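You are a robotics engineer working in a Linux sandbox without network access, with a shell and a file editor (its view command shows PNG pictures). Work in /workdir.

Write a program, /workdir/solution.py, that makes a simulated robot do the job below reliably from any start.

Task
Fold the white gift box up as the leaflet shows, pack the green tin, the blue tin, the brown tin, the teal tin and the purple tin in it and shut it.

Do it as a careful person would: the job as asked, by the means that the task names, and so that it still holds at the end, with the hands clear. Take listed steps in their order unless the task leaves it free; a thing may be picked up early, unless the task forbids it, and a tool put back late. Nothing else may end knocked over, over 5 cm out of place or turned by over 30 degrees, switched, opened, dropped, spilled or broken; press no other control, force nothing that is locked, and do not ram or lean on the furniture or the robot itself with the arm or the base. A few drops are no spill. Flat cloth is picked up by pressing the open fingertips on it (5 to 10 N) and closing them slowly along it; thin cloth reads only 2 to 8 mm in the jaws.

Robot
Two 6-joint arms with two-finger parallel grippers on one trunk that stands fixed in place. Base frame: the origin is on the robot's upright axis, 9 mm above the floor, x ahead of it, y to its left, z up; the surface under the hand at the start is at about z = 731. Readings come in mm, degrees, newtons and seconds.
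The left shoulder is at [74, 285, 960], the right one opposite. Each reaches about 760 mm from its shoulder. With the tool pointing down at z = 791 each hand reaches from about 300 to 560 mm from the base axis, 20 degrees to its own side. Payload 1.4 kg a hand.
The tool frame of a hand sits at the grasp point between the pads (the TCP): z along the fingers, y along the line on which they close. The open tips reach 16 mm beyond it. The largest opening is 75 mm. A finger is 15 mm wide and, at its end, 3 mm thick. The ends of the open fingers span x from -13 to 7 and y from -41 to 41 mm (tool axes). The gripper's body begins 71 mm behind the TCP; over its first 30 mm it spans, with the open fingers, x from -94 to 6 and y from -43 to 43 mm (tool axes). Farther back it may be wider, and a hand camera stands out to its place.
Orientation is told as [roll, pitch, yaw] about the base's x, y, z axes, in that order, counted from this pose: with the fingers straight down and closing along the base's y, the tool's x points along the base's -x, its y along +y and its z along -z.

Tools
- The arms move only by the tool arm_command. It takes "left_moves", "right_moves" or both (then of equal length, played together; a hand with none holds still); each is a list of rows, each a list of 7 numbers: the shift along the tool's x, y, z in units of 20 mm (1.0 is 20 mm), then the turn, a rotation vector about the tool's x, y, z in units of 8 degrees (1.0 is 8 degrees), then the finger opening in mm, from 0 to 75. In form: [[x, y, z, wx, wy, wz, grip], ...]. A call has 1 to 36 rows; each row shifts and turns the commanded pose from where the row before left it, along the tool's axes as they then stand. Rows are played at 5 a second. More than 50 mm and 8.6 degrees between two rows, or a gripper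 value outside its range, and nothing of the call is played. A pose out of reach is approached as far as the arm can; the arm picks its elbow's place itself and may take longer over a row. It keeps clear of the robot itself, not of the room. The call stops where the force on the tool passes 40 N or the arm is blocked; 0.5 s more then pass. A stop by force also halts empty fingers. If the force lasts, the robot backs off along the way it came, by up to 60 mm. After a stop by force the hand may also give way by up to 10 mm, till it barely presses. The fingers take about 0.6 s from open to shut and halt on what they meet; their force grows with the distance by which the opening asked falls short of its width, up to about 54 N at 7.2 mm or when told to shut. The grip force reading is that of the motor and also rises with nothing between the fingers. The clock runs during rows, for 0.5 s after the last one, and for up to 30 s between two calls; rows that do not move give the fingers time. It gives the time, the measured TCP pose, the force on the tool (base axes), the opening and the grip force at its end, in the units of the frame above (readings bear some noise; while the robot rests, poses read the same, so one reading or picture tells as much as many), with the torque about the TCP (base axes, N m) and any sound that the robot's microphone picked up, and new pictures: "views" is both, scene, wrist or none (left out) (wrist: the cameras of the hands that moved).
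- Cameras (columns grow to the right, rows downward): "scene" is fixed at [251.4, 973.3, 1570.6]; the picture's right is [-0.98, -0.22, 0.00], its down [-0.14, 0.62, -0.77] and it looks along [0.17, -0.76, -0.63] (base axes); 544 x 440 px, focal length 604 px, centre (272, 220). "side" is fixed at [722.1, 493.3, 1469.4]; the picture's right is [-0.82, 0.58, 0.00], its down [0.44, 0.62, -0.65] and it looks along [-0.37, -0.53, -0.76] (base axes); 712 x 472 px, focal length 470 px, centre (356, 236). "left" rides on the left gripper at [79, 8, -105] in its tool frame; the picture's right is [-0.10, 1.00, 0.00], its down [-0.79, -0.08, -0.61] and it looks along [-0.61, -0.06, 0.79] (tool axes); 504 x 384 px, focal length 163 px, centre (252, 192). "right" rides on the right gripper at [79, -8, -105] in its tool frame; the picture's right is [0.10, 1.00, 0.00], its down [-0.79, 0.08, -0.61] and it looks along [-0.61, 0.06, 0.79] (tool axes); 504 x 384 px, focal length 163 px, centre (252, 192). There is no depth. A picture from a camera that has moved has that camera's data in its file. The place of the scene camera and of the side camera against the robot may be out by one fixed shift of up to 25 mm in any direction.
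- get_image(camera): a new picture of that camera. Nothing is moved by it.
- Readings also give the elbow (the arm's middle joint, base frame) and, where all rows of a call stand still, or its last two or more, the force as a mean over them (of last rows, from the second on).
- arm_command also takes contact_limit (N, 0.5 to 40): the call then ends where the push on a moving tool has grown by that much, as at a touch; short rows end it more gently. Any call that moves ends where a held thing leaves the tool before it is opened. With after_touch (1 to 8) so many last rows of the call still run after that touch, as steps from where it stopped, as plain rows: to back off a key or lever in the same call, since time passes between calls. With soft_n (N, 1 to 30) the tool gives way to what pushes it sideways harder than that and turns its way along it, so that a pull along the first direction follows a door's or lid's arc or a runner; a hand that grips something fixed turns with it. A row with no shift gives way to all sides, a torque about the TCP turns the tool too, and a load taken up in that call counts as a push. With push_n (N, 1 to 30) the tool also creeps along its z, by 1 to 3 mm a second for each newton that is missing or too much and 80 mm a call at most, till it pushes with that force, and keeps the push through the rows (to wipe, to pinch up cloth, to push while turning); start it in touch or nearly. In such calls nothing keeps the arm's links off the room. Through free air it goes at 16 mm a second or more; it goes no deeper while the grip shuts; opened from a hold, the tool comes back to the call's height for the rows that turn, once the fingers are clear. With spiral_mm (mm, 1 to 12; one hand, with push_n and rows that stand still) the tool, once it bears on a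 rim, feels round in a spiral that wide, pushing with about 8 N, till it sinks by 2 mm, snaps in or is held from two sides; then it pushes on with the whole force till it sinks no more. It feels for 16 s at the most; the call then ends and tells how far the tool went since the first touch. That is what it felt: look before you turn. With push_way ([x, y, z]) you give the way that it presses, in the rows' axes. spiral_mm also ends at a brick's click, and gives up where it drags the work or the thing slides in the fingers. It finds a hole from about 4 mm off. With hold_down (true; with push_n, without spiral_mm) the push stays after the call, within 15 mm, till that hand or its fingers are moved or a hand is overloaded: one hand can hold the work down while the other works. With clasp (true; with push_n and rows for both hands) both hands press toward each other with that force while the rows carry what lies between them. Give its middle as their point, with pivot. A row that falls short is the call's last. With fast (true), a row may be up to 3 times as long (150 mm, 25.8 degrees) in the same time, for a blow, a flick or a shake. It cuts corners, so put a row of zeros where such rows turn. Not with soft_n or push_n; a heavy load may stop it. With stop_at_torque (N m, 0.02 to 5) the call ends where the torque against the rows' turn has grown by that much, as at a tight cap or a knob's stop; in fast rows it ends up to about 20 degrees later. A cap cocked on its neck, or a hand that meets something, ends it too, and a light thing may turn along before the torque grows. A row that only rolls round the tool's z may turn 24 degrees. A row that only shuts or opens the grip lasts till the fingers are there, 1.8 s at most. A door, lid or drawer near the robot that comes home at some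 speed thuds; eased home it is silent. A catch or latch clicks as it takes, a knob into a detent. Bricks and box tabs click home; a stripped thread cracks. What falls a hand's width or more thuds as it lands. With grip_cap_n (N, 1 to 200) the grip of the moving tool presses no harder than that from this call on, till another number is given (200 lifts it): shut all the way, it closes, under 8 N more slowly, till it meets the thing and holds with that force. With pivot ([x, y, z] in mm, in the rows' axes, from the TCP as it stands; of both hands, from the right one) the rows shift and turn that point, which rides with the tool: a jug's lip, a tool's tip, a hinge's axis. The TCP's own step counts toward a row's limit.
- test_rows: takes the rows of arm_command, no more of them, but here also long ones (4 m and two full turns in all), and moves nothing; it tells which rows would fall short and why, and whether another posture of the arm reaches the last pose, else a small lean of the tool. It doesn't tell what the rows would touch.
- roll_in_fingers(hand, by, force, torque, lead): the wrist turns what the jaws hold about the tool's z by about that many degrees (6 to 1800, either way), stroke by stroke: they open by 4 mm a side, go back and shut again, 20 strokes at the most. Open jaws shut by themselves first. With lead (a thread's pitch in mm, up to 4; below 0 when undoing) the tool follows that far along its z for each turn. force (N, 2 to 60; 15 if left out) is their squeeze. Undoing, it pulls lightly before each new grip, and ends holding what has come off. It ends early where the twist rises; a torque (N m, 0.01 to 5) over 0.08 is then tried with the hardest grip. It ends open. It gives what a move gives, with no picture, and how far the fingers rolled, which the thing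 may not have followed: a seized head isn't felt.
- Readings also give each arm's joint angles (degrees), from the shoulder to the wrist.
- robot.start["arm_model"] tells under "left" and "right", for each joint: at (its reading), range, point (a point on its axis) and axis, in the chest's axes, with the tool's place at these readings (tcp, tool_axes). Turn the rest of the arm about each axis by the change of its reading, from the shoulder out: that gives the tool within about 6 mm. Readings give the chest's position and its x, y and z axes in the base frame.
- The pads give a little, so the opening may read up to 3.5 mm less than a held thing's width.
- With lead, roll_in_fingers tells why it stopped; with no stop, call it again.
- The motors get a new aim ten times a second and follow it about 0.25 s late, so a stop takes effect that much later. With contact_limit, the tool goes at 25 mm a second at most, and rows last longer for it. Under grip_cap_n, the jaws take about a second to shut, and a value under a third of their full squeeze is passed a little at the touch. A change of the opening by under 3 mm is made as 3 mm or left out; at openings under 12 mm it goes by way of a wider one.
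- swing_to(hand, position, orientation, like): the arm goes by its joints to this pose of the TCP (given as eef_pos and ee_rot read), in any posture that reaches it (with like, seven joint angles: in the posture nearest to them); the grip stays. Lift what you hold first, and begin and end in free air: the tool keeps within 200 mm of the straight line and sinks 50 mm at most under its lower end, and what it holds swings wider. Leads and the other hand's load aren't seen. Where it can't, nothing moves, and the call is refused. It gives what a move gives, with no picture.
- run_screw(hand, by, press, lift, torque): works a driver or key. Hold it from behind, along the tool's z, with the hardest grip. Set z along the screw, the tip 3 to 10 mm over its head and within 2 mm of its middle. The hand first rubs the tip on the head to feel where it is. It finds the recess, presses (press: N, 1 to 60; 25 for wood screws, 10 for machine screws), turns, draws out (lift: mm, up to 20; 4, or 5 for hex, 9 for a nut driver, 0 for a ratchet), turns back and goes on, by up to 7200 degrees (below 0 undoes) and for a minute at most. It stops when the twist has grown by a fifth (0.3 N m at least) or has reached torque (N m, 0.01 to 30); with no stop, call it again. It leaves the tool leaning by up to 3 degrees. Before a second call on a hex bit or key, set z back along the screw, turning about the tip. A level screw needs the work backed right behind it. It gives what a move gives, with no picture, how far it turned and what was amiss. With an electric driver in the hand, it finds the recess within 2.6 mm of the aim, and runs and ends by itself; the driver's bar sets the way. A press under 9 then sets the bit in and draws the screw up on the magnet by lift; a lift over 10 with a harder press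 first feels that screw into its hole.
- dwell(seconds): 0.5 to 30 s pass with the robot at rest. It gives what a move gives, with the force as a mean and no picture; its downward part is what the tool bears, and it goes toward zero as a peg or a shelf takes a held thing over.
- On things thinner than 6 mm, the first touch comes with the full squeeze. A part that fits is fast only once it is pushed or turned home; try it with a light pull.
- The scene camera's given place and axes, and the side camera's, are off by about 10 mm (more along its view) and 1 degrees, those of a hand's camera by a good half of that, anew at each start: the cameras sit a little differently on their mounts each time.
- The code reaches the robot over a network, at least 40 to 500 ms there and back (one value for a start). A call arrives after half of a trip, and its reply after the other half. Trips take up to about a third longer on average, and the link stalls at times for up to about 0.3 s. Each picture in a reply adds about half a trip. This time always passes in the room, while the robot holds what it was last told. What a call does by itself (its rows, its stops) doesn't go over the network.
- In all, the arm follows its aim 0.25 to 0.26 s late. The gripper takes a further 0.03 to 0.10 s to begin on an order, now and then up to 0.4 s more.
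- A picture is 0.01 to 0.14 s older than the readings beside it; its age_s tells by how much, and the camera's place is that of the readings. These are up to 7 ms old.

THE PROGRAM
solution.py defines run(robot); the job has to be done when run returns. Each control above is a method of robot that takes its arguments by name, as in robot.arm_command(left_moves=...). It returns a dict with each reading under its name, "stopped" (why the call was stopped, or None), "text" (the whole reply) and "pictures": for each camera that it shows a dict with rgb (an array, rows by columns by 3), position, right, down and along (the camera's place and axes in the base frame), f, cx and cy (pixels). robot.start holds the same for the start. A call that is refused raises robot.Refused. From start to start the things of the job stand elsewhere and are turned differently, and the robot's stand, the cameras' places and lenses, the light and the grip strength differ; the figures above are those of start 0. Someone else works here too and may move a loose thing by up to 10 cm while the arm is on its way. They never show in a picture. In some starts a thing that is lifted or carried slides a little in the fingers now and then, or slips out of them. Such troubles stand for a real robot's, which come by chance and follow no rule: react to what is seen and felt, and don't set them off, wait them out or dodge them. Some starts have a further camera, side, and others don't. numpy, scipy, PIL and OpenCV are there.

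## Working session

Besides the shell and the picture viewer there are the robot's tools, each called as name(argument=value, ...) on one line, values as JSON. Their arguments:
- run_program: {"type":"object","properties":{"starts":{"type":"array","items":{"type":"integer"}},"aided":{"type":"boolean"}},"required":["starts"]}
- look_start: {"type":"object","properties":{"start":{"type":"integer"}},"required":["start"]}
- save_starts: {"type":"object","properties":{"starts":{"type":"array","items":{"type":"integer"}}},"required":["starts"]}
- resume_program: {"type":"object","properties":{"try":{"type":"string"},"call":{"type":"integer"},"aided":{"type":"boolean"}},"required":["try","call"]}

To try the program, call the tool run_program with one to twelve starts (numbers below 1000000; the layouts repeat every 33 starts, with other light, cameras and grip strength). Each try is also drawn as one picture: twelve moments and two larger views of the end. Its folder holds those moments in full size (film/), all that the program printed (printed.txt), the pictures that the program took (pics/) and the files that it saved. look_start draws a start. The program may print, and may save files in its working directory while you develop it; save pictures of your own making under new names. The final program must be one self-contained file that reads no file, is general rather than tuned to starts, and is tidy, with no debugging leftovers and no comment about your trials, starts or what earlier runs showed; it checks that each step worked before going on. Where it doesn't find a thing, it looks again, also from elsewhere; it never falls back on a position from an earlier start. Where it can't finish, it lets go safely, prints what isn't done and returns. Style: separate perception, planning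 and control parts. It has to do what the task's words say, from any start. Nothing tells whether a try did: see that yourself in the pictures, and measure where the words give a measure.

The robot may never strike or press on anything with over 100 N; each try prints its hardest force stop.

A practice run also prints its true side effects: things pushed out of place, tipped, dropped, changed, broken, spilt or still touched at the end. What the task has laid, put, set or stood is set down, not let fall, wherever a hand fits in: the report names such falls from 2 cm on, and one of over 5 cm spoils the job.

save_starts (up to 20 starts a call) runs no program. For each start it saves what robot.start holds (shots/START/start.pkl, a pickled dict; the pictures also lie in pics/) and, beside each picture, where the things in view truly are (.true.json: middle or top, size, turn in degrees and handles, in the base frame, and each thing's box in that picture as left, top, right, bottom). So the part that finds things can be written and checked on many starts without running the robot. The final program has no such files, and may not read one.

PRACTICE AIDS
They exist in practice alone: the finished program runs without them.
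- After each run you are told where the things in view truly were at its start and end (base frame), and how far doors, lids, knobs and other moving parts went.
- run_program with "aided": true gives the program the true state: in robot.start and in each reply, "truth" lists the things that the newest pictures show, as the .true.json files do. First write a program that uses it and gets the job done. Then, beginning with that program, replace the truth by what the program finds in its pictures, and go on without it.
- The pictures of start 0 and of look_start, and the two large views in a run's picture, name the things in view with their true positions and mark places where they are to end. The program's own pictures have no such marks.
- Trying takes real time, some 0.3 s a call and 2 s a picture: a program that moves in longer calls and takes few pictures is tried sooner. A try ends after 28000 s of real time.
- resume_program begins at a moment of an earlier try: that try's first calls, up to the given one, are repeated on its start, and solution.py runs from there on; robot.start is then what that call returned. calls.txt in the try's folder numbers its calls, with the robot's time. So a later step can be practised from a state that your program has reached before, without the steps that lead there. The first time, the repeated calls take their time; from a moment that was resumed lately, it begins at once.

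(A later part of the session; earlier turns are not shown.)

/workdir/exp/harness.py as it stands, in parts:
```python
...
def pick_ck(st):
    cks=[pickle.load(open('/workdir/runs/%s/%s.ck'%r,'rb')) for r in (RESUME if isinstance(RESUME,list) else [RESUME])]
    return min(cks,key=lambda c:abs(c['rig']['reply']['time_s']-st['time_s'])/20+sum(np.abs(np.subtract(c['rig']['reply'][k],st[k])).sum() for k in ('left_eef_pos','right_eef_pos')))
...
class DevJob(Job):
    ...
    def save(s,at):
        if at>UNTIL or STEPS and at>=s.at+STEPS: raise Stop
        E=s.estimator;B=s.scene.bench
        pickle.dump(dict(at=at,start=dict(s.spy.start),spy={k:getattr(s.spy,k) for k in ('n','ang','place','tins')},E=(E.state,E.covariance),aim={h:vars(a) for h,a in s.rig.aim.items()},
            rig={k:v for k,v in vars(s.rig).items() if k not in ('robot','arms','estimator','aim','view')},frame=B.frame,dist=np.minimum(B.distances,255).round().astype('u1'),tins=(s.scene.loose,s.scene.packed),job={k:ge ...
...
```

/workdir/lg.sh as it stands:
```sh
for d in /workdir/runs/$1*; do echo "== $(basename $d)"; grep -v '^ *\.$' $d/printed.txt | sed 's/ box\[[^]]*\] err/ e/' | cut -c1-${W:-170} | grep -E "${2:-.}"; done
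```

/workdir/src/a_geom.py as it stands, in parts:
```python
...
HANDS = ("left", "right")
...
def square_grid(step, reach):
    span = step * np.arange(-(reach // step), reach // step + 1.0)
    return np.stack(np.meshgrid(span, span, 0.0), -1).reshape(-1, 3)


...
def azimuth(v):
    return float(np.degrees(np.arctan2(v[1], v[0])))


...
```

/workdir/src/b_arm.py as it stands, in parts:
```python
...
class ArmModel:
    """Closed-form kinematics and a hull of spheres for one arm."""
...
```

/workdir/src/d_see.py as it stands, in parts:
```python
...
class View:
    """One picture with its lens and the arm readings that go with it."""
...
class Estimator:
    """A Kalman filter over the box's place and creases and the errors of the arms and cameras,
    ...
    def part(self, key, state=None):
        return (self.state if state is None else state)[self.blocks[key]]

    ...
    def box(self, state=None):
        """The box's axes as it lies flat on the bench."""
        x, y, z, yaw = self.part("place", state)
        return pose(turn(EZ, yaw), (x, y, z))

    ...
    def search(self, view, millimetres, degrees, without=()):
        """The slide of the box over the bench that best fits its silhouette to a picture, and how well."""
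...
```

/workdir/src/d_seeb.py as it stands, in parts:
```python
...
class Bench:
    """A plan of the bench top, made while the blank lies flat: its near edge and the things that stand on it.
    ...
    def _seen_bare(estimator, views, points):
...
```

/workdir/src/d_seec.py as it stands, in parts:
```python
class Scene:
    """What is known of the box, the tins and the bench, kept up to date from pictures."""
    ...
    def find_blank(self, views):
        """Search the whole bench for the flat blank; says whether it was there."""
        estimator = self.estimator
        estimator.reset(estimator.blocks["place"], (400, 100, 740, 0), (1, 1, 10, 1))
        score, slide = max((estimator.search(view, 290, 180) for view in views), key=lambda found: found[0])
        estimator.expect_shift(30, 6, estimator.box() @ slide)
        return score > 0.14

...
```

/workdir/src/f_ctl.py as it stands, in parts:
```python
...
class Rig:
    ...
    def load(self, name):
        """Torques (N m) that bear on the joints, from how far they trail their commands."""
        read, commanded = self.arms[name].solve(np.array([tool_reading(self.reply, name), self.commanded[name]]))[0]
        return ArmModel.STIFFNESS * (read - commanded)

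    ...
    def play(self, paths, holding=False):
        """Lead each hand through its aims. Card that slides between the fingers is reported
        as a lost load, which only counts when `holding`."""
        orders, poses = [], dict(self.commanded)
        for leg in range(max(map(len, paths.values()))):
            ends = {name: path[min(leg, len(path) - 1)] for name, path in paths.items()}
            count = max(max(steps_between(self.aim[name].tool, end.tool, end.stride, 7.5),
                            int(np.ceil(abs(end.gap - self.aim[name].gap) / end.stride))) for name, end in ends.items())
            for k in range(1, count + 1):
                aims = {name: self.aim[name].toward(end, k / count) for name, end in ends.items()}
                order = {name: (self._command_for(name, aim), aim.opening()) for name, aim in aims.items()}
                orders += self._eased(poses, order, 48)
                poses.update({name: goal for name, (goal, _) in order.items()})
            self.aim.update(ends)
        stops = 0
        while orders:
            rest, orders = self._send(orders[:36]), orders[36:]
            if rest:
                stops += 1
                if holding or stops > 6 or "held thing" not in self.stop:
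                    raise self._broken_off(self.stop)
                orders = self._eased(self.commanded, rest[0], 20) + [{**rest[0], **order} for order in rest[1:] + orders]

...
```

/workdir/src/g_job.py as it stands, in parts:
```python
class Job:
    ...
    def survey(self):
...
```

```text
                                                                                                                                                                                                                                                                                                                                                                                                                                                                                                                                                                                                                                                                                                                                                                                                                                                                                                                                                                                                                                                                                                                                                                                                                                                                                                                                                                                                                                                                                                                                                                                                                                                                                                                                                                                                                                                                                                                                                                                                                                                                                                                                                                                    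                                                                                                                                                                                                                                                                                                                                                                                                              .

start 53: the program ran to its end; ended at 1894 s after 900 calls; force stops 1, the hardest at 49 N; side effects: none; picture: runs/096_start53/film.png
truly, at the start (base frame, mm): white gift box middle [362.0, 14.0, 750.0], turned 16.0 degrees; tin middle [401.0, -287.0, 762.0], turned -101.0 degrees; white gift box inside top [361.0, 15.0, 752.0], turned 16.0 degrees; tin middle [213.0, -246.0, 762.0], turned -81.0 degrees; tin middle [290.0, -235.0, 762.0], turned -1.0 degrees; tin middle [598.0, -341.0, 762.0], turned -48.0 degrees; tin middle [499.0, -233.0, 762.0], turned 147.0 degrees; white gift box left side middle [253.0, -18.0, 750.0], turned to 0.0 degrees (shut 90.0, open 0.0); driftwood stick middle [345.0, -477.0, 757.0], turned -96.0 degrees; white gift box left back ear middle [220.0, 95.0, 750.0], turned to 0.0 degrees (shut 90.0, open 0.0); white gift box left front ear middle [287.0, -133.0, 750.0], turned to 0.0 degrees (shut 90.0, open 0.0); white gift box back wall middle [329.0, 127.0, 750.0], turned to -0.0 degrees (shut 90.0, open 0.0); driftwood stick middle [282.0, -493.0, 757.0], turned -100.0 degrees; white gift box front wall middle [395.0, -100.0, 750.0], turned to -0.0 degrees (shut 90.0, open 0.0); driftwood stick middle [400.0, -520.0, 757.0], turned -104.0 degrees; driftwood stick middle [225.0, -470.0, 757.0], turned -101.0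 degrees
truly, at the end (base frame, mm): white gift box middle [434.0, 63.0, 750.0], turned -1.0 degrees; tin middle [401.0, -287.0, 762.0], turned -101.0 degrees; white gift box inside top [434.0, 65.0, 752.0], turned -1.0 degrees; tin middle [213.0, -246.0, 762.0], turned -81.0 degrees; tin middle [290.0, -235.0, 762.0], turned -1.0 degrees; tin middle [598.0, -341.0, 762.0], turned -48.0 degrees; tin middle [499.0, -233.0, 762.0], turned 147.0 degrees; driftwood stick middle [345.0, -477.0, 757.0], turned -96.0 degrees; driftwood stick middle [282.0, -493.0, 757.0], turned -100.0 degrees; driftwood stick middle [225.0, -470.0, 757.0], turned -101.0 degrees; drag knob middle [340.0, 518.0, 758.0], turned -98.0 degrees; driftwood stick middle [400.0, -520.0, 757.0], turned -104.0 degrees; driftwood stick middle [462.0, -509.0, 757.0], turned -97.0 degrees; new spool middle [460.0, 486.0, 769.0], turned 176.0 degrees; white gift box lid flap middle [437.0, 311.0, 919.0], turned to 0.2 degrees (shut 90.0, open 0.0); stone tree base middle [322.0, -681.0, 879.0], turned -98.0 degrees
truly, parts that move: white gift box left side turns from 90 (shut) to 0 (open) degrees: 0 at the start, 0 to 138.4 on the way, 88.5 at the end; white gift box left back ear turns from 90 (shut) to 0 (open) degrees: 0 at the start, -8.5 to 139.4 on the way, 39.7 at the end; white gift box left front ear turns from 90 (shut) to 0 (open) degrees: 0 at the start, -8.5 to 138.9 on the way, 89.5 at the end; white gift box back wall turns from 90 (shut) to 0 (open) degrees: -0 at the start, -0.6 to 14.7 on the way, -0 at the end; white gift box front wall turns from 90 (shut) to 0 (open) degrees: -0 at the start, -0 to 91 on the way, 89.4 at the end; white gift box lid turns from 90 (shut) to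 0 (open) degrees: 0 at the start, 0 to 110.8 on the way, 57.5 at the end; white gift box left lid wing turns from 90 (shut) to 0 (open) degrees: 0 at the start, 0 to 1.4 on the way, 1.1 at the end; white gift box right lid wing turns from 90 (shut) to 0 (open) degrees: 0 at the start, 0 to 1.4 on the way, 1.1 at the end
                                                                                                                                                                                                                                                                                                                                                                                                                                                                                                                                                                                                                                                                                                                                                                                                                                                                                                                                                                                                                                                                                                                                                                                                                                                                                                                                                                                                                                                                                                                                                                                                                                                                                                                                                                                                                                                                                                                                                                                                                                                                                                                                                             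                                                                                                                                                                                                                                                                                                                                                                                                                                     .
```

```bash
cd /workdir && cat > sm.py <<'EOF'
"""compact summary: sm.py RUNPREFIX [from step]"""
import sys,glob,re
lo=int(sys.argv[2]) if len(sys.argv)>2 else 0
hi=int(sys.argv[3]) if len(sys.argv)>3 else 99
for d in sorted(glob.glob('/workdir/runs/'+sys.argv[1]+'*')):
    out=[];at=-1;seen={}
    for l in open(d+'/printed.txt'):
        l=l.rstrip()
        m=re.match(r'(\d+) .*#(\d+)$',l)
        if m: at=int(m[1]);out.append([at,f'{at}#{m[2]}',[]]);continue
        if not out: out.append([lo,'',[]])
        if l.startswith('  check'):
            it=re.findall(r'([a-z ]+[+-]?)=(-?\d+)/(-?\d+|nan)',l.split(']')[-1]);t=[]
            for k,a,b in it:
                k=k.strip()
                if seen.get(k) is None or abs(seen[k][0]-float(a))>4 or abs(seen[k][1]-float(b))>4:
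                    t.append(k.replace('front ear','fe').replace('back ear','be').replace('side','s')+a+('/'+b if not abs(float(a)-float(b))<=4 else ''));seen[k]=(float(a),float(b))
            out[-1][2].append('('+' '.join(t)+')')
        elif l.startswith('  goal'): out[-1][2].append('G'+l[7:].replace(' []','').replace("'",''))
        elif l.startswith('   !!'):
            if 'held thing' not in l: out[-1][2].append('!'+l[6:70])
        elif l.startswith('END'): out[-1][2]+=[l[:22],'']
        elif l[:1] not in ' ': out[-1][2].append('<'+l.split(': ',1)[-1][:60]+'>')
    print('==',d.split('/')[-1],end=' ')
    for at,h,ev in out:
        if lo<=at<=hi:
            s=' '.join(ev);s=re.sub(r'((?:<[^>]*> )?\(\) )\1+',r'\1x ',s)
            print(h+' '+s if len(ev)>1 else f'{at}' if h else '',end=' | ' if len(ev)>1 else ' ')
    print()
EOF
python3 sm.py 096
```

```text
== 096_start33  0#20 G[381 63 7] (s+7 s-0) | 1 2 3 4#172 G[402 70 -7] (s-80) | 5 6 7 8 9 10 11#414 !445 ['heard: click, click'] (s+89 s-85 fe+80/90 fe-82/90 front89 rim81 inner98) | 12 13 14 15#527 G[399 20 44] (wing+93) | 16#589 <there is nothing between the fingers> (wing--0) (wing-92) | 17#662 G[397 21 3] (flap73/79) | 18 19#836 (back91 lid89/95 flap75/85) END 1728s cpu 215s cal  | 
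== 096_start34  0 1 2#82 <the right hand has no room> () x <the fold doesn't hold> END 391s cpu 82s calls  | 
== 096_start35  0#20 G[380 65 8] (s+6 s-1) (s+15) | 1 2 3 4 5 6 7#294 G[394 127 12] <the two hands can't get there together> (be+1) G[352 69 11] (be+86) | 8 9#408 (front35 rim8/1 inner-1) (front53 rim31/26 inner1/10) | 10 11 12#598 (fe+79/90) () x (inner97) (rim82/75 inner97) (fe+88 fe-89 front52 rim69/59 inner50/58) (fe-80/90 front89 rim84 inner99) <the fold doesn't hold> END 1628s cpu 220s cal  | 
== 096_start36  !2 ['head pan, tilt: [-7.2, 65.4]'] !4 ['head pan, tilt: [-7.2, 65.4]'] !8 ['head pan, tilt: [-7.2, 65.4]'] !10 ['head pan, tilt: [-7.2, 65.4]'] !14 ['head pan, tilt: [-7.2, 65.4]'] !16 ['head pan, tilt: [-7.2, 65.4]'] <()> <'NoneType' object is not subscriptable> END 197s cpu 39s calls  | 
== 096_start37  0#20 G[407 49 9] (s+12 s-0) | 1 2 3 4 5 6 7 8 9 10 11#388 (fe+88 fe-90/84 front50 inner42/47) (s+89/84 s-87 fe+86 fe-95/90 front90 rim82/70 inner98/108) | 12#482 () x (inner97) (rim82/76 inner98/93) (fe-88 front54 rim71/60 inner44/57) (s+83 s-83 fe+87/82 fe-88/82 front46/52 rim70/23 inner21/69) (rim71/34 inner34/71) (rim71/23 inner22/71) (rim71/34 inner34/71) G[390 134 8] (rim71/22 inner22/71) !980 ['stopped in row 7 (right hand): the force on the tool passe <stopped in row 7 (right hand): the force on the tool passed > (rim69/31 inner32/71) () <the fold doesn't hold> END 2056s cpu 234s cal  | 
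== 096_start39  0#20 G[405 46 -10] [blue, brown, green] (s+12 s-1) | 1 2 3 4 5 6 7 8 9 10 11 12#543 () x (inner99) (rim80/75 inner95) (rim81 inner98/88) (fe+91 fe-91 front53 rim70/62 inner49/56) (s+83 s-81 fe+88/82 fe-88/82 rim69/23 inner9/69) () (front46/52 inner31/80) G[406 63 5] () (fe-93/82 rim67/33 inner50/80) G[409 136 9] (rim65/22 inner42/80) (front52 inner31/80) <the fold doesn't hold> END 2174s cpu 289s cal  | 
== 096_start40  0#20 G[379 169 15] [green, blue] (s+11 s-1) | 1#169 G[373 175 16] <the lid lies under the robot's chest> () (s+83) | 2#214 G[393 151 8] (s+78 s-13) | 3 4 5 6 7 8 9#416 G[386 158 11] (be+87/26 front38 rim-0 inner0) G[404 138 10] [green] (front48 rim39/19 inner-0/16) | 10#564 G[442 122 19] (front41 rim59/44) | 11 12#678 !691 ['heard: click, click'] (rim82/90 inner98/89) | 13 14#739 (be+87/42 back3 lid54) () G[340 205 3] () G[414 222 20] !886 ['stopped in row 17 (right hand): the arm was blocked; the c <stopped in row 17 (right hand): the arm was blocked; the com> () G[426 119 11] () G[460 116 27] () G[394 132 19] () <the fold doesn't hold> END 2229s cpu 315s cal  | 
== 096_start47  0#20 G[383 64 5] (s+10 s-1) | 1#75 <left hand would fall short: row 12, 13, 14, 15 (row 12: the > () x G[385 56 16] (s+82) | 2 3 4 5 6 7 8 9 10 11#480 (s-86 fe+87 fe-89 front49 inner47) (rim68/19 inner31/81) () x G[395 64 5] () G[381 114 4] (front44/52) G[363 130 9] () <the fold doesn't hold> END 1965s cpu 240s cal  | 
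== 096_start50  0 1 2 3 4 5 6 7 8 9 10 11 12 13 14 15#489 G[408 8 42] (wing+94) | 16 17#584 G[406 30 2] (back30 lid14 flap75/80) | 18 19#813 <the right hand has no room> (back43/19 lid15/51) (back17 lid55) () (back82/18 lid26/54) <the box has moved> (back57/27 lid23/82) (back80/18 lid22/54) (be+79/97 back17/24 lid56) <the fold doesn't hold> END 1905s cpu 216s cal  | 
== 096_start53  0#20 G[367 33 8] (s+12 s--0) | 1 2 3 4#172 G[385 94 -6] (s-80) | 5#225 G[401 72 -9] (fe+82) | 6 7 8 9#351 (be-82/26 front54 rim-1 inner-1) (rim31 inner0/7) | 10 11#474 !511 ['heard: click, click'] (s+89 s-86 fe+90 fe-80/90 front89 rim82 inner98) | 12 13 14#560 (be-81/40 back5/-0 lid49/56) (back11/-0 lid42/109) G[410 169 5] (back5/-0 lid51/56) G[368 167 5] () G[450 139 -2] () G[410 116 23] !838 ['stopped in row 22 (right hand): the force on the tool pass <stopped in row 22 (right hand): the force on the tool passed> () G[436 57 -2] () <the fold doesn't hold> END 2114s cpu 286s cal  | 
```

```bash
cd /workdir && ./lg.sh 096_start36 | tail -18; for s in 35 37 39; do ./lg.sh 096_start$s | awk '/^11 /,/^13 /' | head -32 | sed 's/front ear/fe/g;s/side/s/g' | cut -c1-130; done
```

```text
    self.survey()
    ~~~~~~~~~~~^^
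  File "solution.py", line 2476, in survey
    if not s.ck: super().survey();s.report('survey');s.tins()
                 ~~~~~~~~~~~~~~^^
  File "solution.py", line 2150, in survey
    self.scene.survey([self.rig.view(camera) for camera in self.cameras])
    ~~~~~~~~~~~~~~~~~^^^^^^^^^^^^^^^^^^^^^^^^^^^^^^^^^^^^^^^^^^^^^^^^^^^^
  File "solution.py", line 945, in survey
    self.bench = Bench(estimator, self.surveyed, self.loose.values())
                 ~~~~~^^^^^^^^^^^^^^^^^^^^^^^^^^^^^^^^^^^^^^^^^^^^^^^
  File "solution.py", line 871, in __init__
    points = apply(self.frame, local)
  File "solution.py", line 53, in apply
    return np.asarray(points, float) @ frame[:3, :3].T + frame[:3, 3]
                                       ~~~~~^^^^^^^^
TypeError: 'NoneType' object is not subscriptable
END 197s cpu 39s calls 20 views 12 every row is in reach
11 rolling the front wall over #547
    l[93 60](-90,30,-1) #550 
     miss [ 6.8 -3.  11.4]
    r[20 -164](-0,10,0) #565 
  check #598 e[-1 3 -1 -0] s+=90/90 s-=88/88 fe+=91/90 fe-=79/90 front=89/90 rim=82/70 inner=97/108
12 pressing the tabs home #598
     miss [ 0.3  1.9 -2.7]
    l[-50 -92](-90,-0,0) #601 
  check #616 e[-2 3 -1 -0] s+=89/89 s-=88/88 fe+=79/90 fe-=79/90 front=89/90 rim=82/71 inner=98/107
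     miss [-0.8 -3.1 -2.2]
    r[-50 -92](90,-0,0) #619 
  check #640 e[-2 3 -1 -0] s+=89/89 s-=88/88 fe+=79/90 fe-=80/90 front=89/90 rim=82/71 inner=98/106
     miss [ 2.1 -1.2 -0.9]
    r[50 -92](-75,-0,0) #643 
  check #664 e[-2 3 -1 -0] s+=89/88 s-=88/88 fe+=79/90 fe-=80/90 front=89/89 rim=82/71 inner=97/105
     miss [ 0.1 -2.1 -1.7]
    r[50 -92](105,-0,0) #667 
  check #688 e[-2 3 -1 -0] s+=89/88 s-=88/88 fe+=79/90 fe-=80/90 front=89/89 rim=82/71 inner=97/104
     miss [-0.2  1.  -1.5]
    l[50 -92](-105,-0,0) #691 
  check #712 e[-2 2 -2 -0] s+=88/88 s-=88/88 fe+=80/90 fe-=79/90 front=89/89 rim=82/72 inner=97/101
     miss [ 1.  -1.4 -1.9]
    r[-50 -92](-60,-0,0) #715 
  check #734 e[-2 2 -2 -0] s+=88/88 s-=88/88 fe+=79/90 fe-=79/90 front=89/89 rim=82/75 inner=97/95
     miss [-0.1 -3.7 -1.6]
    r[0 -92](60,-0,0) #737 
  check #756 e[-2 1 -2 -0] s+=87/87 s-=88/87 fe+=88/90 fe-=89/90 front=52/54 rim=69/59 inner=50/58
    l[92 60](-90,30,-1) #759 
     miss [14.  -2.1 12. ]
   !! 792 ['heard: click, click', 'stopped in row 7 (right hand): the held thing left the tool; the commanded pose is now the meas
    r[20 -152](-0,10,0) #774 
  check #809 e[-2 1 -2 0] s+=90/90 s-=89/89 fe+=91/90 fe-=80/90 front=89/89 rim=84/83 inner=99/96
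11 rolling the front wall over #388
    l[93 60](-90,30,-1) #391 
     miss [ 3.3 -1.5  8.5]
    r[20 -165](-0,10,0) #404 
  check #431 e[8 -7 -3 -1] s+=86/85 s-=84/85 fe+=88/84 fe-=90/84 front=50/51 rim=71/68 inner=42/47
    l[-93 60](-90,30,1) #434 
     miss [-1.   1.5 12.6]
    r[-50 -153](-0,-0,0) #449 
  check #482 e[8 -7 -3 -1] s+=89/84 s-=87/88 fe+=86/90 fe-=95/90 front=90/90 rim=82/70 inner=98/108
12 pressing the tabs home #482
     miss [ 0.6 -0.8 -1.4]
    r[-50 -92](90,-0,0) #485 
  check #502 e[8 -7 -3 -1] s+=89/88 s-=87/88 fe+=86/90 fe-=91/90 front=90/90 rim=82/71 inner=97/106
     miss [-1.1  0.7 -0.5]
    r[0 -92](-75,-0,0) #505 
  check #522 e[8 -7 -3 -1] s+=89/88 s-=87/88 fe+=86/90 fe-=91/90 front=90/89 rim=82/71 inner=97/105
     miss [-1.2 -0.9 -0.7]
    r[50 -92](105,-0,0) #525 
  check #546 e[7 -7 -3 -1] s+=89/88 s-=87/88 fe+=86/90 fe-=91/90 front=89/89 rim=82/71 inner=97/104
     miss [-1.1 -0.7 -1.1]
    r[0 -92](60,-0,0) #549 
  check #566 e[7 -7 -3 -1] s+=89/88 s-=87/88 fe+=83/90 fe-=91/90 front=89/89 rim=82/71 inner=97/104
     miss [-1.6 -1.7 -1.4]
    r[-50 -92](120,-0,0) #569 
  check #590 e[8 -7 -3 -1] s+=89/88 s-=87/88 fe+=85/90 fe-=95/90 front=89/89 rim=82/73 inner=97/99
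     miss [ 0.9  1.7 -2.8]
    l[-50 -92](-90,-0,12) #593 
  check #612 e[8 -7 -3 -1] s+=89/88 s-=87/88 fe+=85/90 fe-=91/90 front=89/89 rim=82/76 inner=98/93
     miss [-0.5  0.4 -0.2]
    r[50 -92](-90,-0,0) #615 
  check #636 e[8 -7 -3 -1] s+=88/87 s-=87/87 fe+=86/90 fe-=88/90 front=54/54 rim=71/60 inner=44/57
    l[-92 60](-90,30,1) #639 
11 rolling the front wall over #498
    l[-94 60](90,-0,-1) #501 
     miss [ 0.1 -2.8  6.6]
    r[-20 -164](-0,10,0) #510 
  check #543 e[10 -4 -4 -1] s+=88/88 s-=87/88 fe+=85/90 fe-=81/90 back ear-=85/26 front=90/90 rim=82/70 inner=98/107
12 pressing the tabs home #543
     miss [-2.5 -1.4 -2.3]
    r[-50 -92](90,-0,0) #546 
  check #565 e[10 -4 -4 -1] s+=88/88 s-=87/88 fe+=83/90 fe-=81/90 back ear-=86/26 front=89/90 rim=82/71 inner=98/106
     miss [ 0.4  1.  -4.2]
    l[-50 -92](-90,-0,0) #568 
  check #585 e[10 -3 -4 -1] s+=87/88 s-=87/88 fe+=84/90 fe-=81/90 back ear-=86/26 front=90/89 rim=82/71 inner=98/105
     miss [-0.7  0.4 -4.3]
    l[-50 -92](60,-0,0) #588 
  check #605 e[10 -4 -4 -1] s+=88/88 s-=87/88 fe+=84/90 fe-=81/90 back ear-=86/26 front=90/89 rim=82/71 inner=99/104
     miss [ 0.   0.1 -1.2]
    r[0 -92](-60,-0,0) #608 
  check #629 e[10 -3 -4 -1] s+=88/88 s-=87/88 fe+=83/90 fe-=81/90 back ear-=86/26 front=90/89 rim=82/72 inner=99/101
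     miss [ 1.9 -0.3 -1.5]
    r[0 -92](120,-0,0) #632 
  check #647 e[10 -3 -4 -1] s+=88/88 s-=87/88 fe+=86/90 fe-=80/90 back ear-=86/26 front=89/89 rim=80/75 inner=95/95
     miss [ 2.1 -1.2 -1.3]
    r[50 -92](75,3,-12) #650 
  check #667 e[10 -3 -4 -1] s+=87/88 s-=86/88 fe+=84/90 fe-=80/90 back ear-=86/26 front=89/88 rim=81/80 inner=98/88
     miss [-0.6  1.7 -3.6]
    l[-50 -92](-120,-0,0) #670 
  check #691 e[10 -4 -4 -1] s+=88/88 s-=86/88 fe+=91/90 fe-=91/90 back ear-=86/26 front=53/54 rim=70/62 inner=49/56
    l[-92 60](90,-0,-1) #694 
     miss [ 8.5 -1.6  7.5]
    r[-20 -151](-0,10,0) #709 
  check #742 e[9 -3 -4 -1] s+=83/83 s-=81/83 fe+=88/82 fe-=88/82 back ear-=86/24 front=54/52 rim=69/23 inner=9/69
    l[-94 60](-90,30,1) #745 
```

```bash
cd /workdir && cat src/d_seeb.py src/d_seec.py; ls runs/096_start36/pics | head -20
```

```text
TIN_RADIUS, TIN_HEIGHT = 25.0, 26.0
TIN_HUES = {"green": 125, "blue": 225, "brown": 22, "teal": 180, "purple": 272}
TIN_SPOTS = np.array([(x, y + 2, CARD) for x, y in ((0, 0), *product((-46, 46), (-46, 46)))])


def tin_scores(view, camera, hidden, feet, colour):
    """Up to 1: how much of the outline of a tin of that colour a picture shows at each place."""
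    around = heading(np.arange(0, 360, 15))
    rim = feet[:, None] + TIN_RADIUS * around
    rim[..., 2] += TIN_HEIGHT * (((camera[:3, 3] - rim) * around).sum(-1) < 0)
    on, beyond = view.project(apply(inverse(camera), [rim, rim + 3 * around]).astype(np.float32))
    step = beyond - on + 1.2 * unit(beyond - on)
    toward, off = np.moveaxis(view.colour @ heading(vec(0, 120, 240) - TIN_HUES[colour])[:, :2], -1, 0)
    likeness = masked(np.maximum(toward - 0.9 * np.abs(off), 0), hidden)
    inside, outside = sample(likeness, on - step), sample(likeness, on + step)
    return np.nansum(np.tanh(3 * np.maximum(0, inside - outside) / (inside + 20)), 1) / len(around)


def find_tin(estimator, view, colour, around, reach):
    """The likeliest place of a tin's foot within `reach` of a point, and its score."""
    camera, hidden = estimator.box() @ view.in_box, estimator.hidden(view, False)
    for step, extent in ((4, reach), (1, 7)):
        feet = around + square_grid(step, extent)
        scores = tin_scores(view, camera, hidden, feet, colour)
        around = feet[scores.argmax()]
    return np.average(feet, 0, np.exp((scores - scores.max()) / 0.02)), scores.max()


def find_tins(estimator, views, colours, feet, vacant=True, least=0.55):
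    """Where the tins of these colours stand among the vacant places of a square grid, by the pictures together.
    Those not seen are left out."""
    size = round(np.sqrt(len(feet)))
    sights = [(view, estimator.box() @ view.in_box, estimator.hidden(view, False)) for view in views]
    scores = {colour: np.array([cv2.dilate(tin_scores(*sight, feet, colour).reshape(size, size), np.ones((5, 5))).ravel()
                                for sight in sights]).reshape(len(views), len(feet)) for colour in colours}
    found = {}
    while scores:
        votes = {colour: (each ** 4).sum(0) * vacant for colour, each in scores.items()}
        colour = max(votes, key=lambda name: votes[name].max())
        spot = votes[colour].argmax()
        seen = [(*find_tin(estimator, view, colour, feet[spot], 16), view.name in HANDS)
                for view, score in zip(views, scores.pop(colour)[:, spot]) if score > least]
        if seen:
            found[colour] = np.average([place for place, _, _ in seen], 0,
                                       [score ** 8 * (1 + 3 * close) for _, score, close in seen])
            vacant = vacant & (np.linalg.norm(feet - found[colour], axis=1) > 1.7 * TIN_RADIUS)
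    return found


class Bench:
    """A plan of the bench top, made while the blank lies flat: its near edge and the things that stand on it.
    Its axes have their origin on the edge in front of the robot, x across the bench."""

    CELL, CORNER, SHAPE = 5.0, vec(-100, -900, 0), (170, 340, 76)
    HEIGHT_BY_WIDTH = (0, 45, 50), (0, 90, 280)
    CHEST = 190

    def __init__(self, estimator, views, tins):
        self.frame = self._near_edge(estimator, views)
        cells = np.moveaxis(np.indices(self.SHAPE[:2] + (1,))[..., 0], 0, -1)
        local = self.CORNER + self.CELL * cells
        points = apply(self.frame, local)
        ours = estimator.edges.covers(apply(inverse(estimator.box()), points))
        for tin in tins:
            ours |= np.linalg.norm(points - tin, axis=-1) < TIN_RADIUS + 6
        clear = self._seen_bare(estimator, views, points) | ndimage.binary_dilation(ours, iterations=2)
        taken = ndimage.binary_opening(~clear & (local[..., 0] > 10) & (points[..., 0] > self.CHEST), np.ones((4, 6)))
        inward = ndimage.distance_transform_edt(taken, (self.CELL, 1e4))
        solid = np.interp(inward, *self.HEIGHT_BY_WIDTH)[..., None] > self.CELL * np.arange(self.SHAPE[2])
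        self.distances = ndimage.distance_transform_edt(~solid, self.CELL).astype(np.float32)

    def room(self, points):
        """How far points are from the things on the bench."""
        cells = np.rint((apply(inverse(self.frame), points) - self.CORNER) / self.CELL).astype(int)
        return self.distances[tuple(np.moveaxis(np.clip(cells, 0, np.subtract(self.SHAPE, 1)), -1, 0))]

    def inset(self, points):
        """How far points lie behind the near edge."""
        return apply(inverse(self.frame), points)[..., 0]

    def _near_edge(self, estimator, views):
        level = estimator.box()[2, 3]
        points = (square_grid(self.CELL, 500) + (400, 0, level)).reshape(201, 201, 3)
        bare = points[self._seen_bare(estimator, views, points)]
        best = (-1, None)
        for angle in np.arange(-60, 60, 0.5):
            counts = np.histogram(bare @ heading(angle), np.arange(0, 500, 2.5))[0]
            rise = np.convolve(counts, np.r_[np.ones(10), -2 * np.ones(10)], "valid")
            if rise.max() > best[0]:
                best = (rise.max(), pose(turn(EZ, angle), 2.5 * (rise.argmax() + 8) * heading(angle) + level * EZ))
        return best[1]

    @staticmethod
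    def _seen_bare(estimator, views, points):
        card = estimator.edges.covers(apply(inverse(estimator.box()), points))
        border, bare = ndimage.binary_dilation(card, iterations=6) & ~card, np.zeros(card.shape, bool)
        for view in views:
            local = apply(inverse(estimator.box() @ view.in_box), points)
            tint = sample(masked(coolness(view.colour), estimator.hidden(view)), view.project(local))
            tints = [tint[region & np.isfinite(tint)] for region in (card, border)]
            if min(map(len, tints)) > 50:
                bare |= ndimage.binary_erosion(tint > np.mean([np.median(values) for values in tints]))
        return bare


class Scene:
    """What is known of the box, the tins and the bench, kept up to date from pictures."""

    def __init__(self, estimator):
        self.estimator, self.bench, self.surveyed = estimator, None, []
        self.loose, self.packed, self.setbacks = {}, {}, []

    def tins(self, without=()):
        """Where the tins' feet are, in base axes."""
        packed = {colour: apply(self.estimator.box(), spot) for colour, spot in self.packed.items()}
        return [place for colour, place in {**self.loose, **packed}.items() if colour not in without]

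    def find_blank(self, views):
        """Search the whole bench for the flat blank; says whether it was there."""
        estimator = self.estimator
        estimator.reset(estimator.blocks["place"], (400, 100, 740, 0), (1, 1, 10, 1))
        score, slide = max((estimator.search(view, 290, 180) for view in views), key=lambda found: found[0])
        estimator.expect_shift(30, 6, estimator.box() @ slide)
        return score > 0.14

    def survey(self, views):
        """Take in pictures of the flat blank, and draw up the bench and the tins from all so far."""
        estimator = self.estimator
        for view in sorted(views, key=lambda view: -estimator.search(view, 72, 12)[0]):
            if view.name in HANDS:
                estimator.see_fingers(view)
            score, slide = estimator.search(view, 72, 12)
            if score > 0.06 and estimator.see_box(view, slide) > 0.6:
                self.surveyed.append(view)
        self.loose = find_tins(estimator, self.surveyed, TIN_HUES, self._everywhere())
        self.bench = Bench(estimator, self.surveyed, self.loose.values())

    def follow_box(self, view, without=()):
        """Take in a picture of the box, which may have been moved; gives the share of edges that fit."""
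        estimator = self.estimator
        estimator.clutter = tin_spheres(self.tins())
        estimator.expect_shift(1.5, 0.7)
        here, (there, slide) = estimator.search(view, 0, 0, without)[0], estimator.search(view, 120, 45, without)
        if there > max(0.25, here + 0.12):
            estimator.expect_shift(25, 6, estimator.box() @ slide)
        return estimator.see_box(view, without=without)

    def read_angles(self, views, scans):
        """Find the box by its other parts, then take from each list of trials the one that the pictures bear out best."""
        unsure = scans[0][0]
        misfits = [view for view in views if self.follow_box(view, unsure) < 0.6]
        fitting = [view for view in views if view not in misfits or self.follow_box(view, unsure) > 0.6]
        for trials in scans:
            scores = sum(self.estimator.rate_angles(view, trials) for view in fitting or views)
            for name, angle in trials[scores.argmax()].items():
                self.estimator.expect_angle(name, angle, 3)
        for view in views:
            self.follow_box(view)

    def follow_tins(self, views):
        """Look for the loose tins that aren't where they were, and for those that are missing."""
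        for colour in TIN_HUES:
            if colour in self.loose:
                if all(find_tin(self.estimator, view, colour, self.loose[colour], 16)[1] < 0.6 for view in views):
                    self.sight_tin(views, colour, self.loose[colour] + square_grid(5, 135))
            elif colour not in self.packed:
                self.sight_tin(views, colour, self._everywhere())

    def sight_tin(self, views, colour, feet):
        """Look for a tin at the places of a square grid and note where it is; says whether it was seen."""
        vacant = self.bench.inset(feet) > 15
        for other in self.tins([colour]):
            vacant &= np.linalg.norm(feet - other, axis=1) > 1.4 * TIN_RADIUS
        found = find_tins(self.estimator, views, [colour], feet, vacant, 0.62)
        if found:
            self.note_tin(colour, found[colour])
        return bool(found)

    def note_tin(self, colour, place):
        """A tin counts as packed on one of the floor's spots, as loose elsewhere, and as missing with no place."""
        self.loose.pop(colour, None)
        self.packed.pop(colour, None)
        if place is not None:
            inside = apply(inverse(self.estimator.box()), place)
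            if np.linalg.norm(TIN_SPOTS - inside, axis=1).min() < 11:
                self.packed[colour] = inside
            else:
                self.loose[colour] = place

    def _everywhere(self):
        return apply(self.estimator.box(), (60, -100, 0)) + square_grid(5, 460)


def tin_spheres(feet):
    return np.array([(*(foot + TIN_HEIGHT / 2 * EZ), TIN_RADIUS + 4) for foot in feet]).reshape(-1, 4)
000_left.json
000_left.png
000_right.json
000_right.png
000_scene.json
000_scene.png
000_side.json
000_side.png
007_left.json
007_left.png
008_right.json
008_right.png
015_left.json
015_left.png
016_right.json
016_right.png
023_scene.json
023_scene.png
024_right.json
024_right.png
```

```bash
cd /workdir && python3 -c "
from PIL import Image
d='runs/096_start36/pics/'
ims=[Image.open(d+n+'.png').convert('RGB').resize((400,300)) for n in ('000_scene','000_side','007_left','008_right','015_left','016_right')]
M=Image.new('RGB',(1200,600))
for i,m in enumerate(ims): M.paste(m,(i%3*400,i//3*300))
M.save('v/m.png')"; cat runs/096_start36/pics/000_scene.json | tr -d ' \n' | cut -c1-500; grep -l "head pan" runs/0*/printed.txt | head; python3 -c "
import pickle
for n in range(32):
    s=pickle.load(open(f'/workdir/shots/{n}/start.pkl','rb'))
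    if 'head' in s['text']: print(n,[l for l in s['text'].split('\n') if 'head' in l], s['pictures']['scene']['position'])
"
```

```text
{"position":[30.3,-9.7,1447.1],"right":[-0.1258,-0.9921,0.0],"down":[-0.9022,0.1144,-0.4159],"along":[0.4126,-0.0523,-0.9094],"f":210.0,"cx":272.0,"cy":220.0,"age_s":0.014}
runs/096_start36/printed.txt
```

View /workdir/v/m.png

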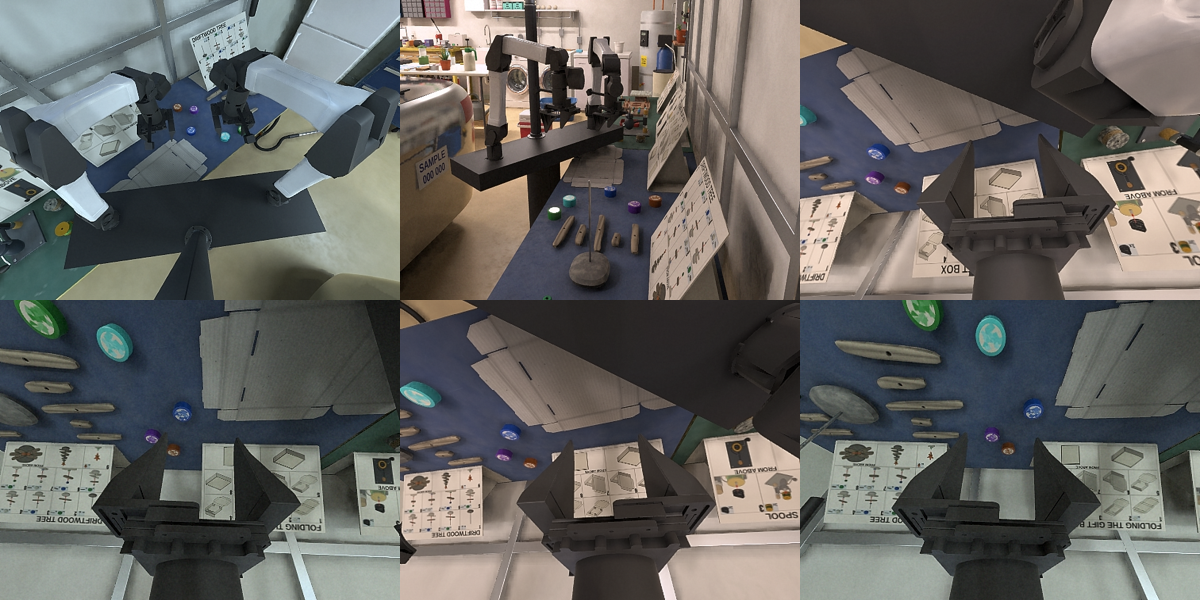

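```bash
cd /workdir && cat pl.py | head -30; grep -n "def coolness" -A6 src/d_see.py; cat > /tmp/q.py <<'EOF'
import pickle,glob
exec(''.join(open(f).read() for f in sorted(glob.glob('src/*.py'))))
np.set_printoptions(suppress=True,precision=1,linewidth=200)
st,V=pickle.load(open('runs/096_start36/views.pkl','rb'))
arms={h:ArmModel(h,st) for h in HANDS};E=Estimator(arms);S=Scene(E)
def mk(v): return View(v['name'],dict(v['pic'],rgb=cv2.imdecode(v['png'],1)),v['joints'],v['gaps'])
W=[mk(v) for v in V];print([v.name for v in W],V[0]['place'])
print(S.find_blank(W[:4]),E.part('place'))
for w in W: print(w.name,E.search(w,290,180)[0],end='; ')
for g in (W[:4],W[4:6],W[6:8],W[8:]):
    try: S.survey(g)
    except TypeError: print('fail')
    print(E.part('place'),[v.name for v in S.surveyed],azimuth(S.bench.frame[:3,0]),S.bench.frame[:3,3])
pts=(square_grid(5,500)+(400,0,E.box()[2,3])).reshape(201,201,3)
cv2.imwrite('v/m.png',np.hstack([np.pad(Bench._seen_bare(E,[v],pts),1,constant_values=1) for v in S.surveyed]).astype('u1')*255)
EOF
python3 /tmp/q.py
```

```text
exec(open('/workdir/dev.py').read())
exec(open('/workdir/exp/harness.py').read().split('class Spy')[0])
def ck(run,k):
    c=pickle.load(open(f'/workdir/runs/{run}/{k}.ck','rb'));E=Estimator({h:ArmModel(h,c['start']) for h in HANDS});E.state,E.covariance=c['E']
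    S=Scene(E);B=S.bench=Bench.__new__(Bench);B.frame=c['frame'];B.distances=c['dist'].astype('f4');S.loose,S.packed=c['tins'];return S,E,c
ST=folding_steps()
if __name__=='__main__' and len(sys.argv)>3:
  for run in sys.argv[3:]:
    S,E,c=ck(run,sys.argv[1]);a=E.angles();print(run,f0(E.part('place')))
    for i in range(int(sys.argv[1]),int(sys.argv[2])+1):
        try: x,h,cost=plan_step(Planner(S,angles=a),ST[i]);print('  ',i,f'{cost:.1f}',fpr(x),'|',h and fpr(h))
        except Trouble as t: print('  ',i,t)
        a={**a,**ST[i].leaves}
67:def coolness(colours):
68-    """Above zero for the blue and green of the bench tops, about zero for card."""
69-    cool, red = colours[..., 1:].max(-1), colours[..., 0]
70-    return (cool - red) / (cool + red)
71-
72-
73-def masked(image, hidden):
['scene', 'right', 'left', 'side', 'left', 'right', 'left', 'right', 'scene', 'right', 'left', 'side'] [254. 113. 745.  38.]
True [261.5 119.3 740.   36. ]
scene -0.017699206; right 0.25196037; left 0.28202304; side 0.13108249; left 0.10749512; right 0.26046023; left 0.18197471; right 0.20552273; scene 0.12744963; right 0.09103814; left 0.12339201; side 0.1300173; [257.5 117.6 738.6  38.4] ['left', 'right', 'side', 'scene'] 34.5 [111.3  76.5 738.6]
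[254.1 116.2 739.2  38.7] ['left', 'right', 'side', 'scene', 'right', 'left'] 35.0 [106.5  74.6 739.2]
[253.1 114.2 740.7  38.5] ['left', 'right', 'side', 'scene', 'right', 'left', 'right', 'left'] 34.5 [107.1  73.6 740.7]
fail
[252.1 114.2 740.6  38.6] ['left', 'right', 'side', 'scene', 'right', 'left', 'right', 'left', 'left', 'scene', 'side'] 34.5 [107.1  73.6 740.7]
```

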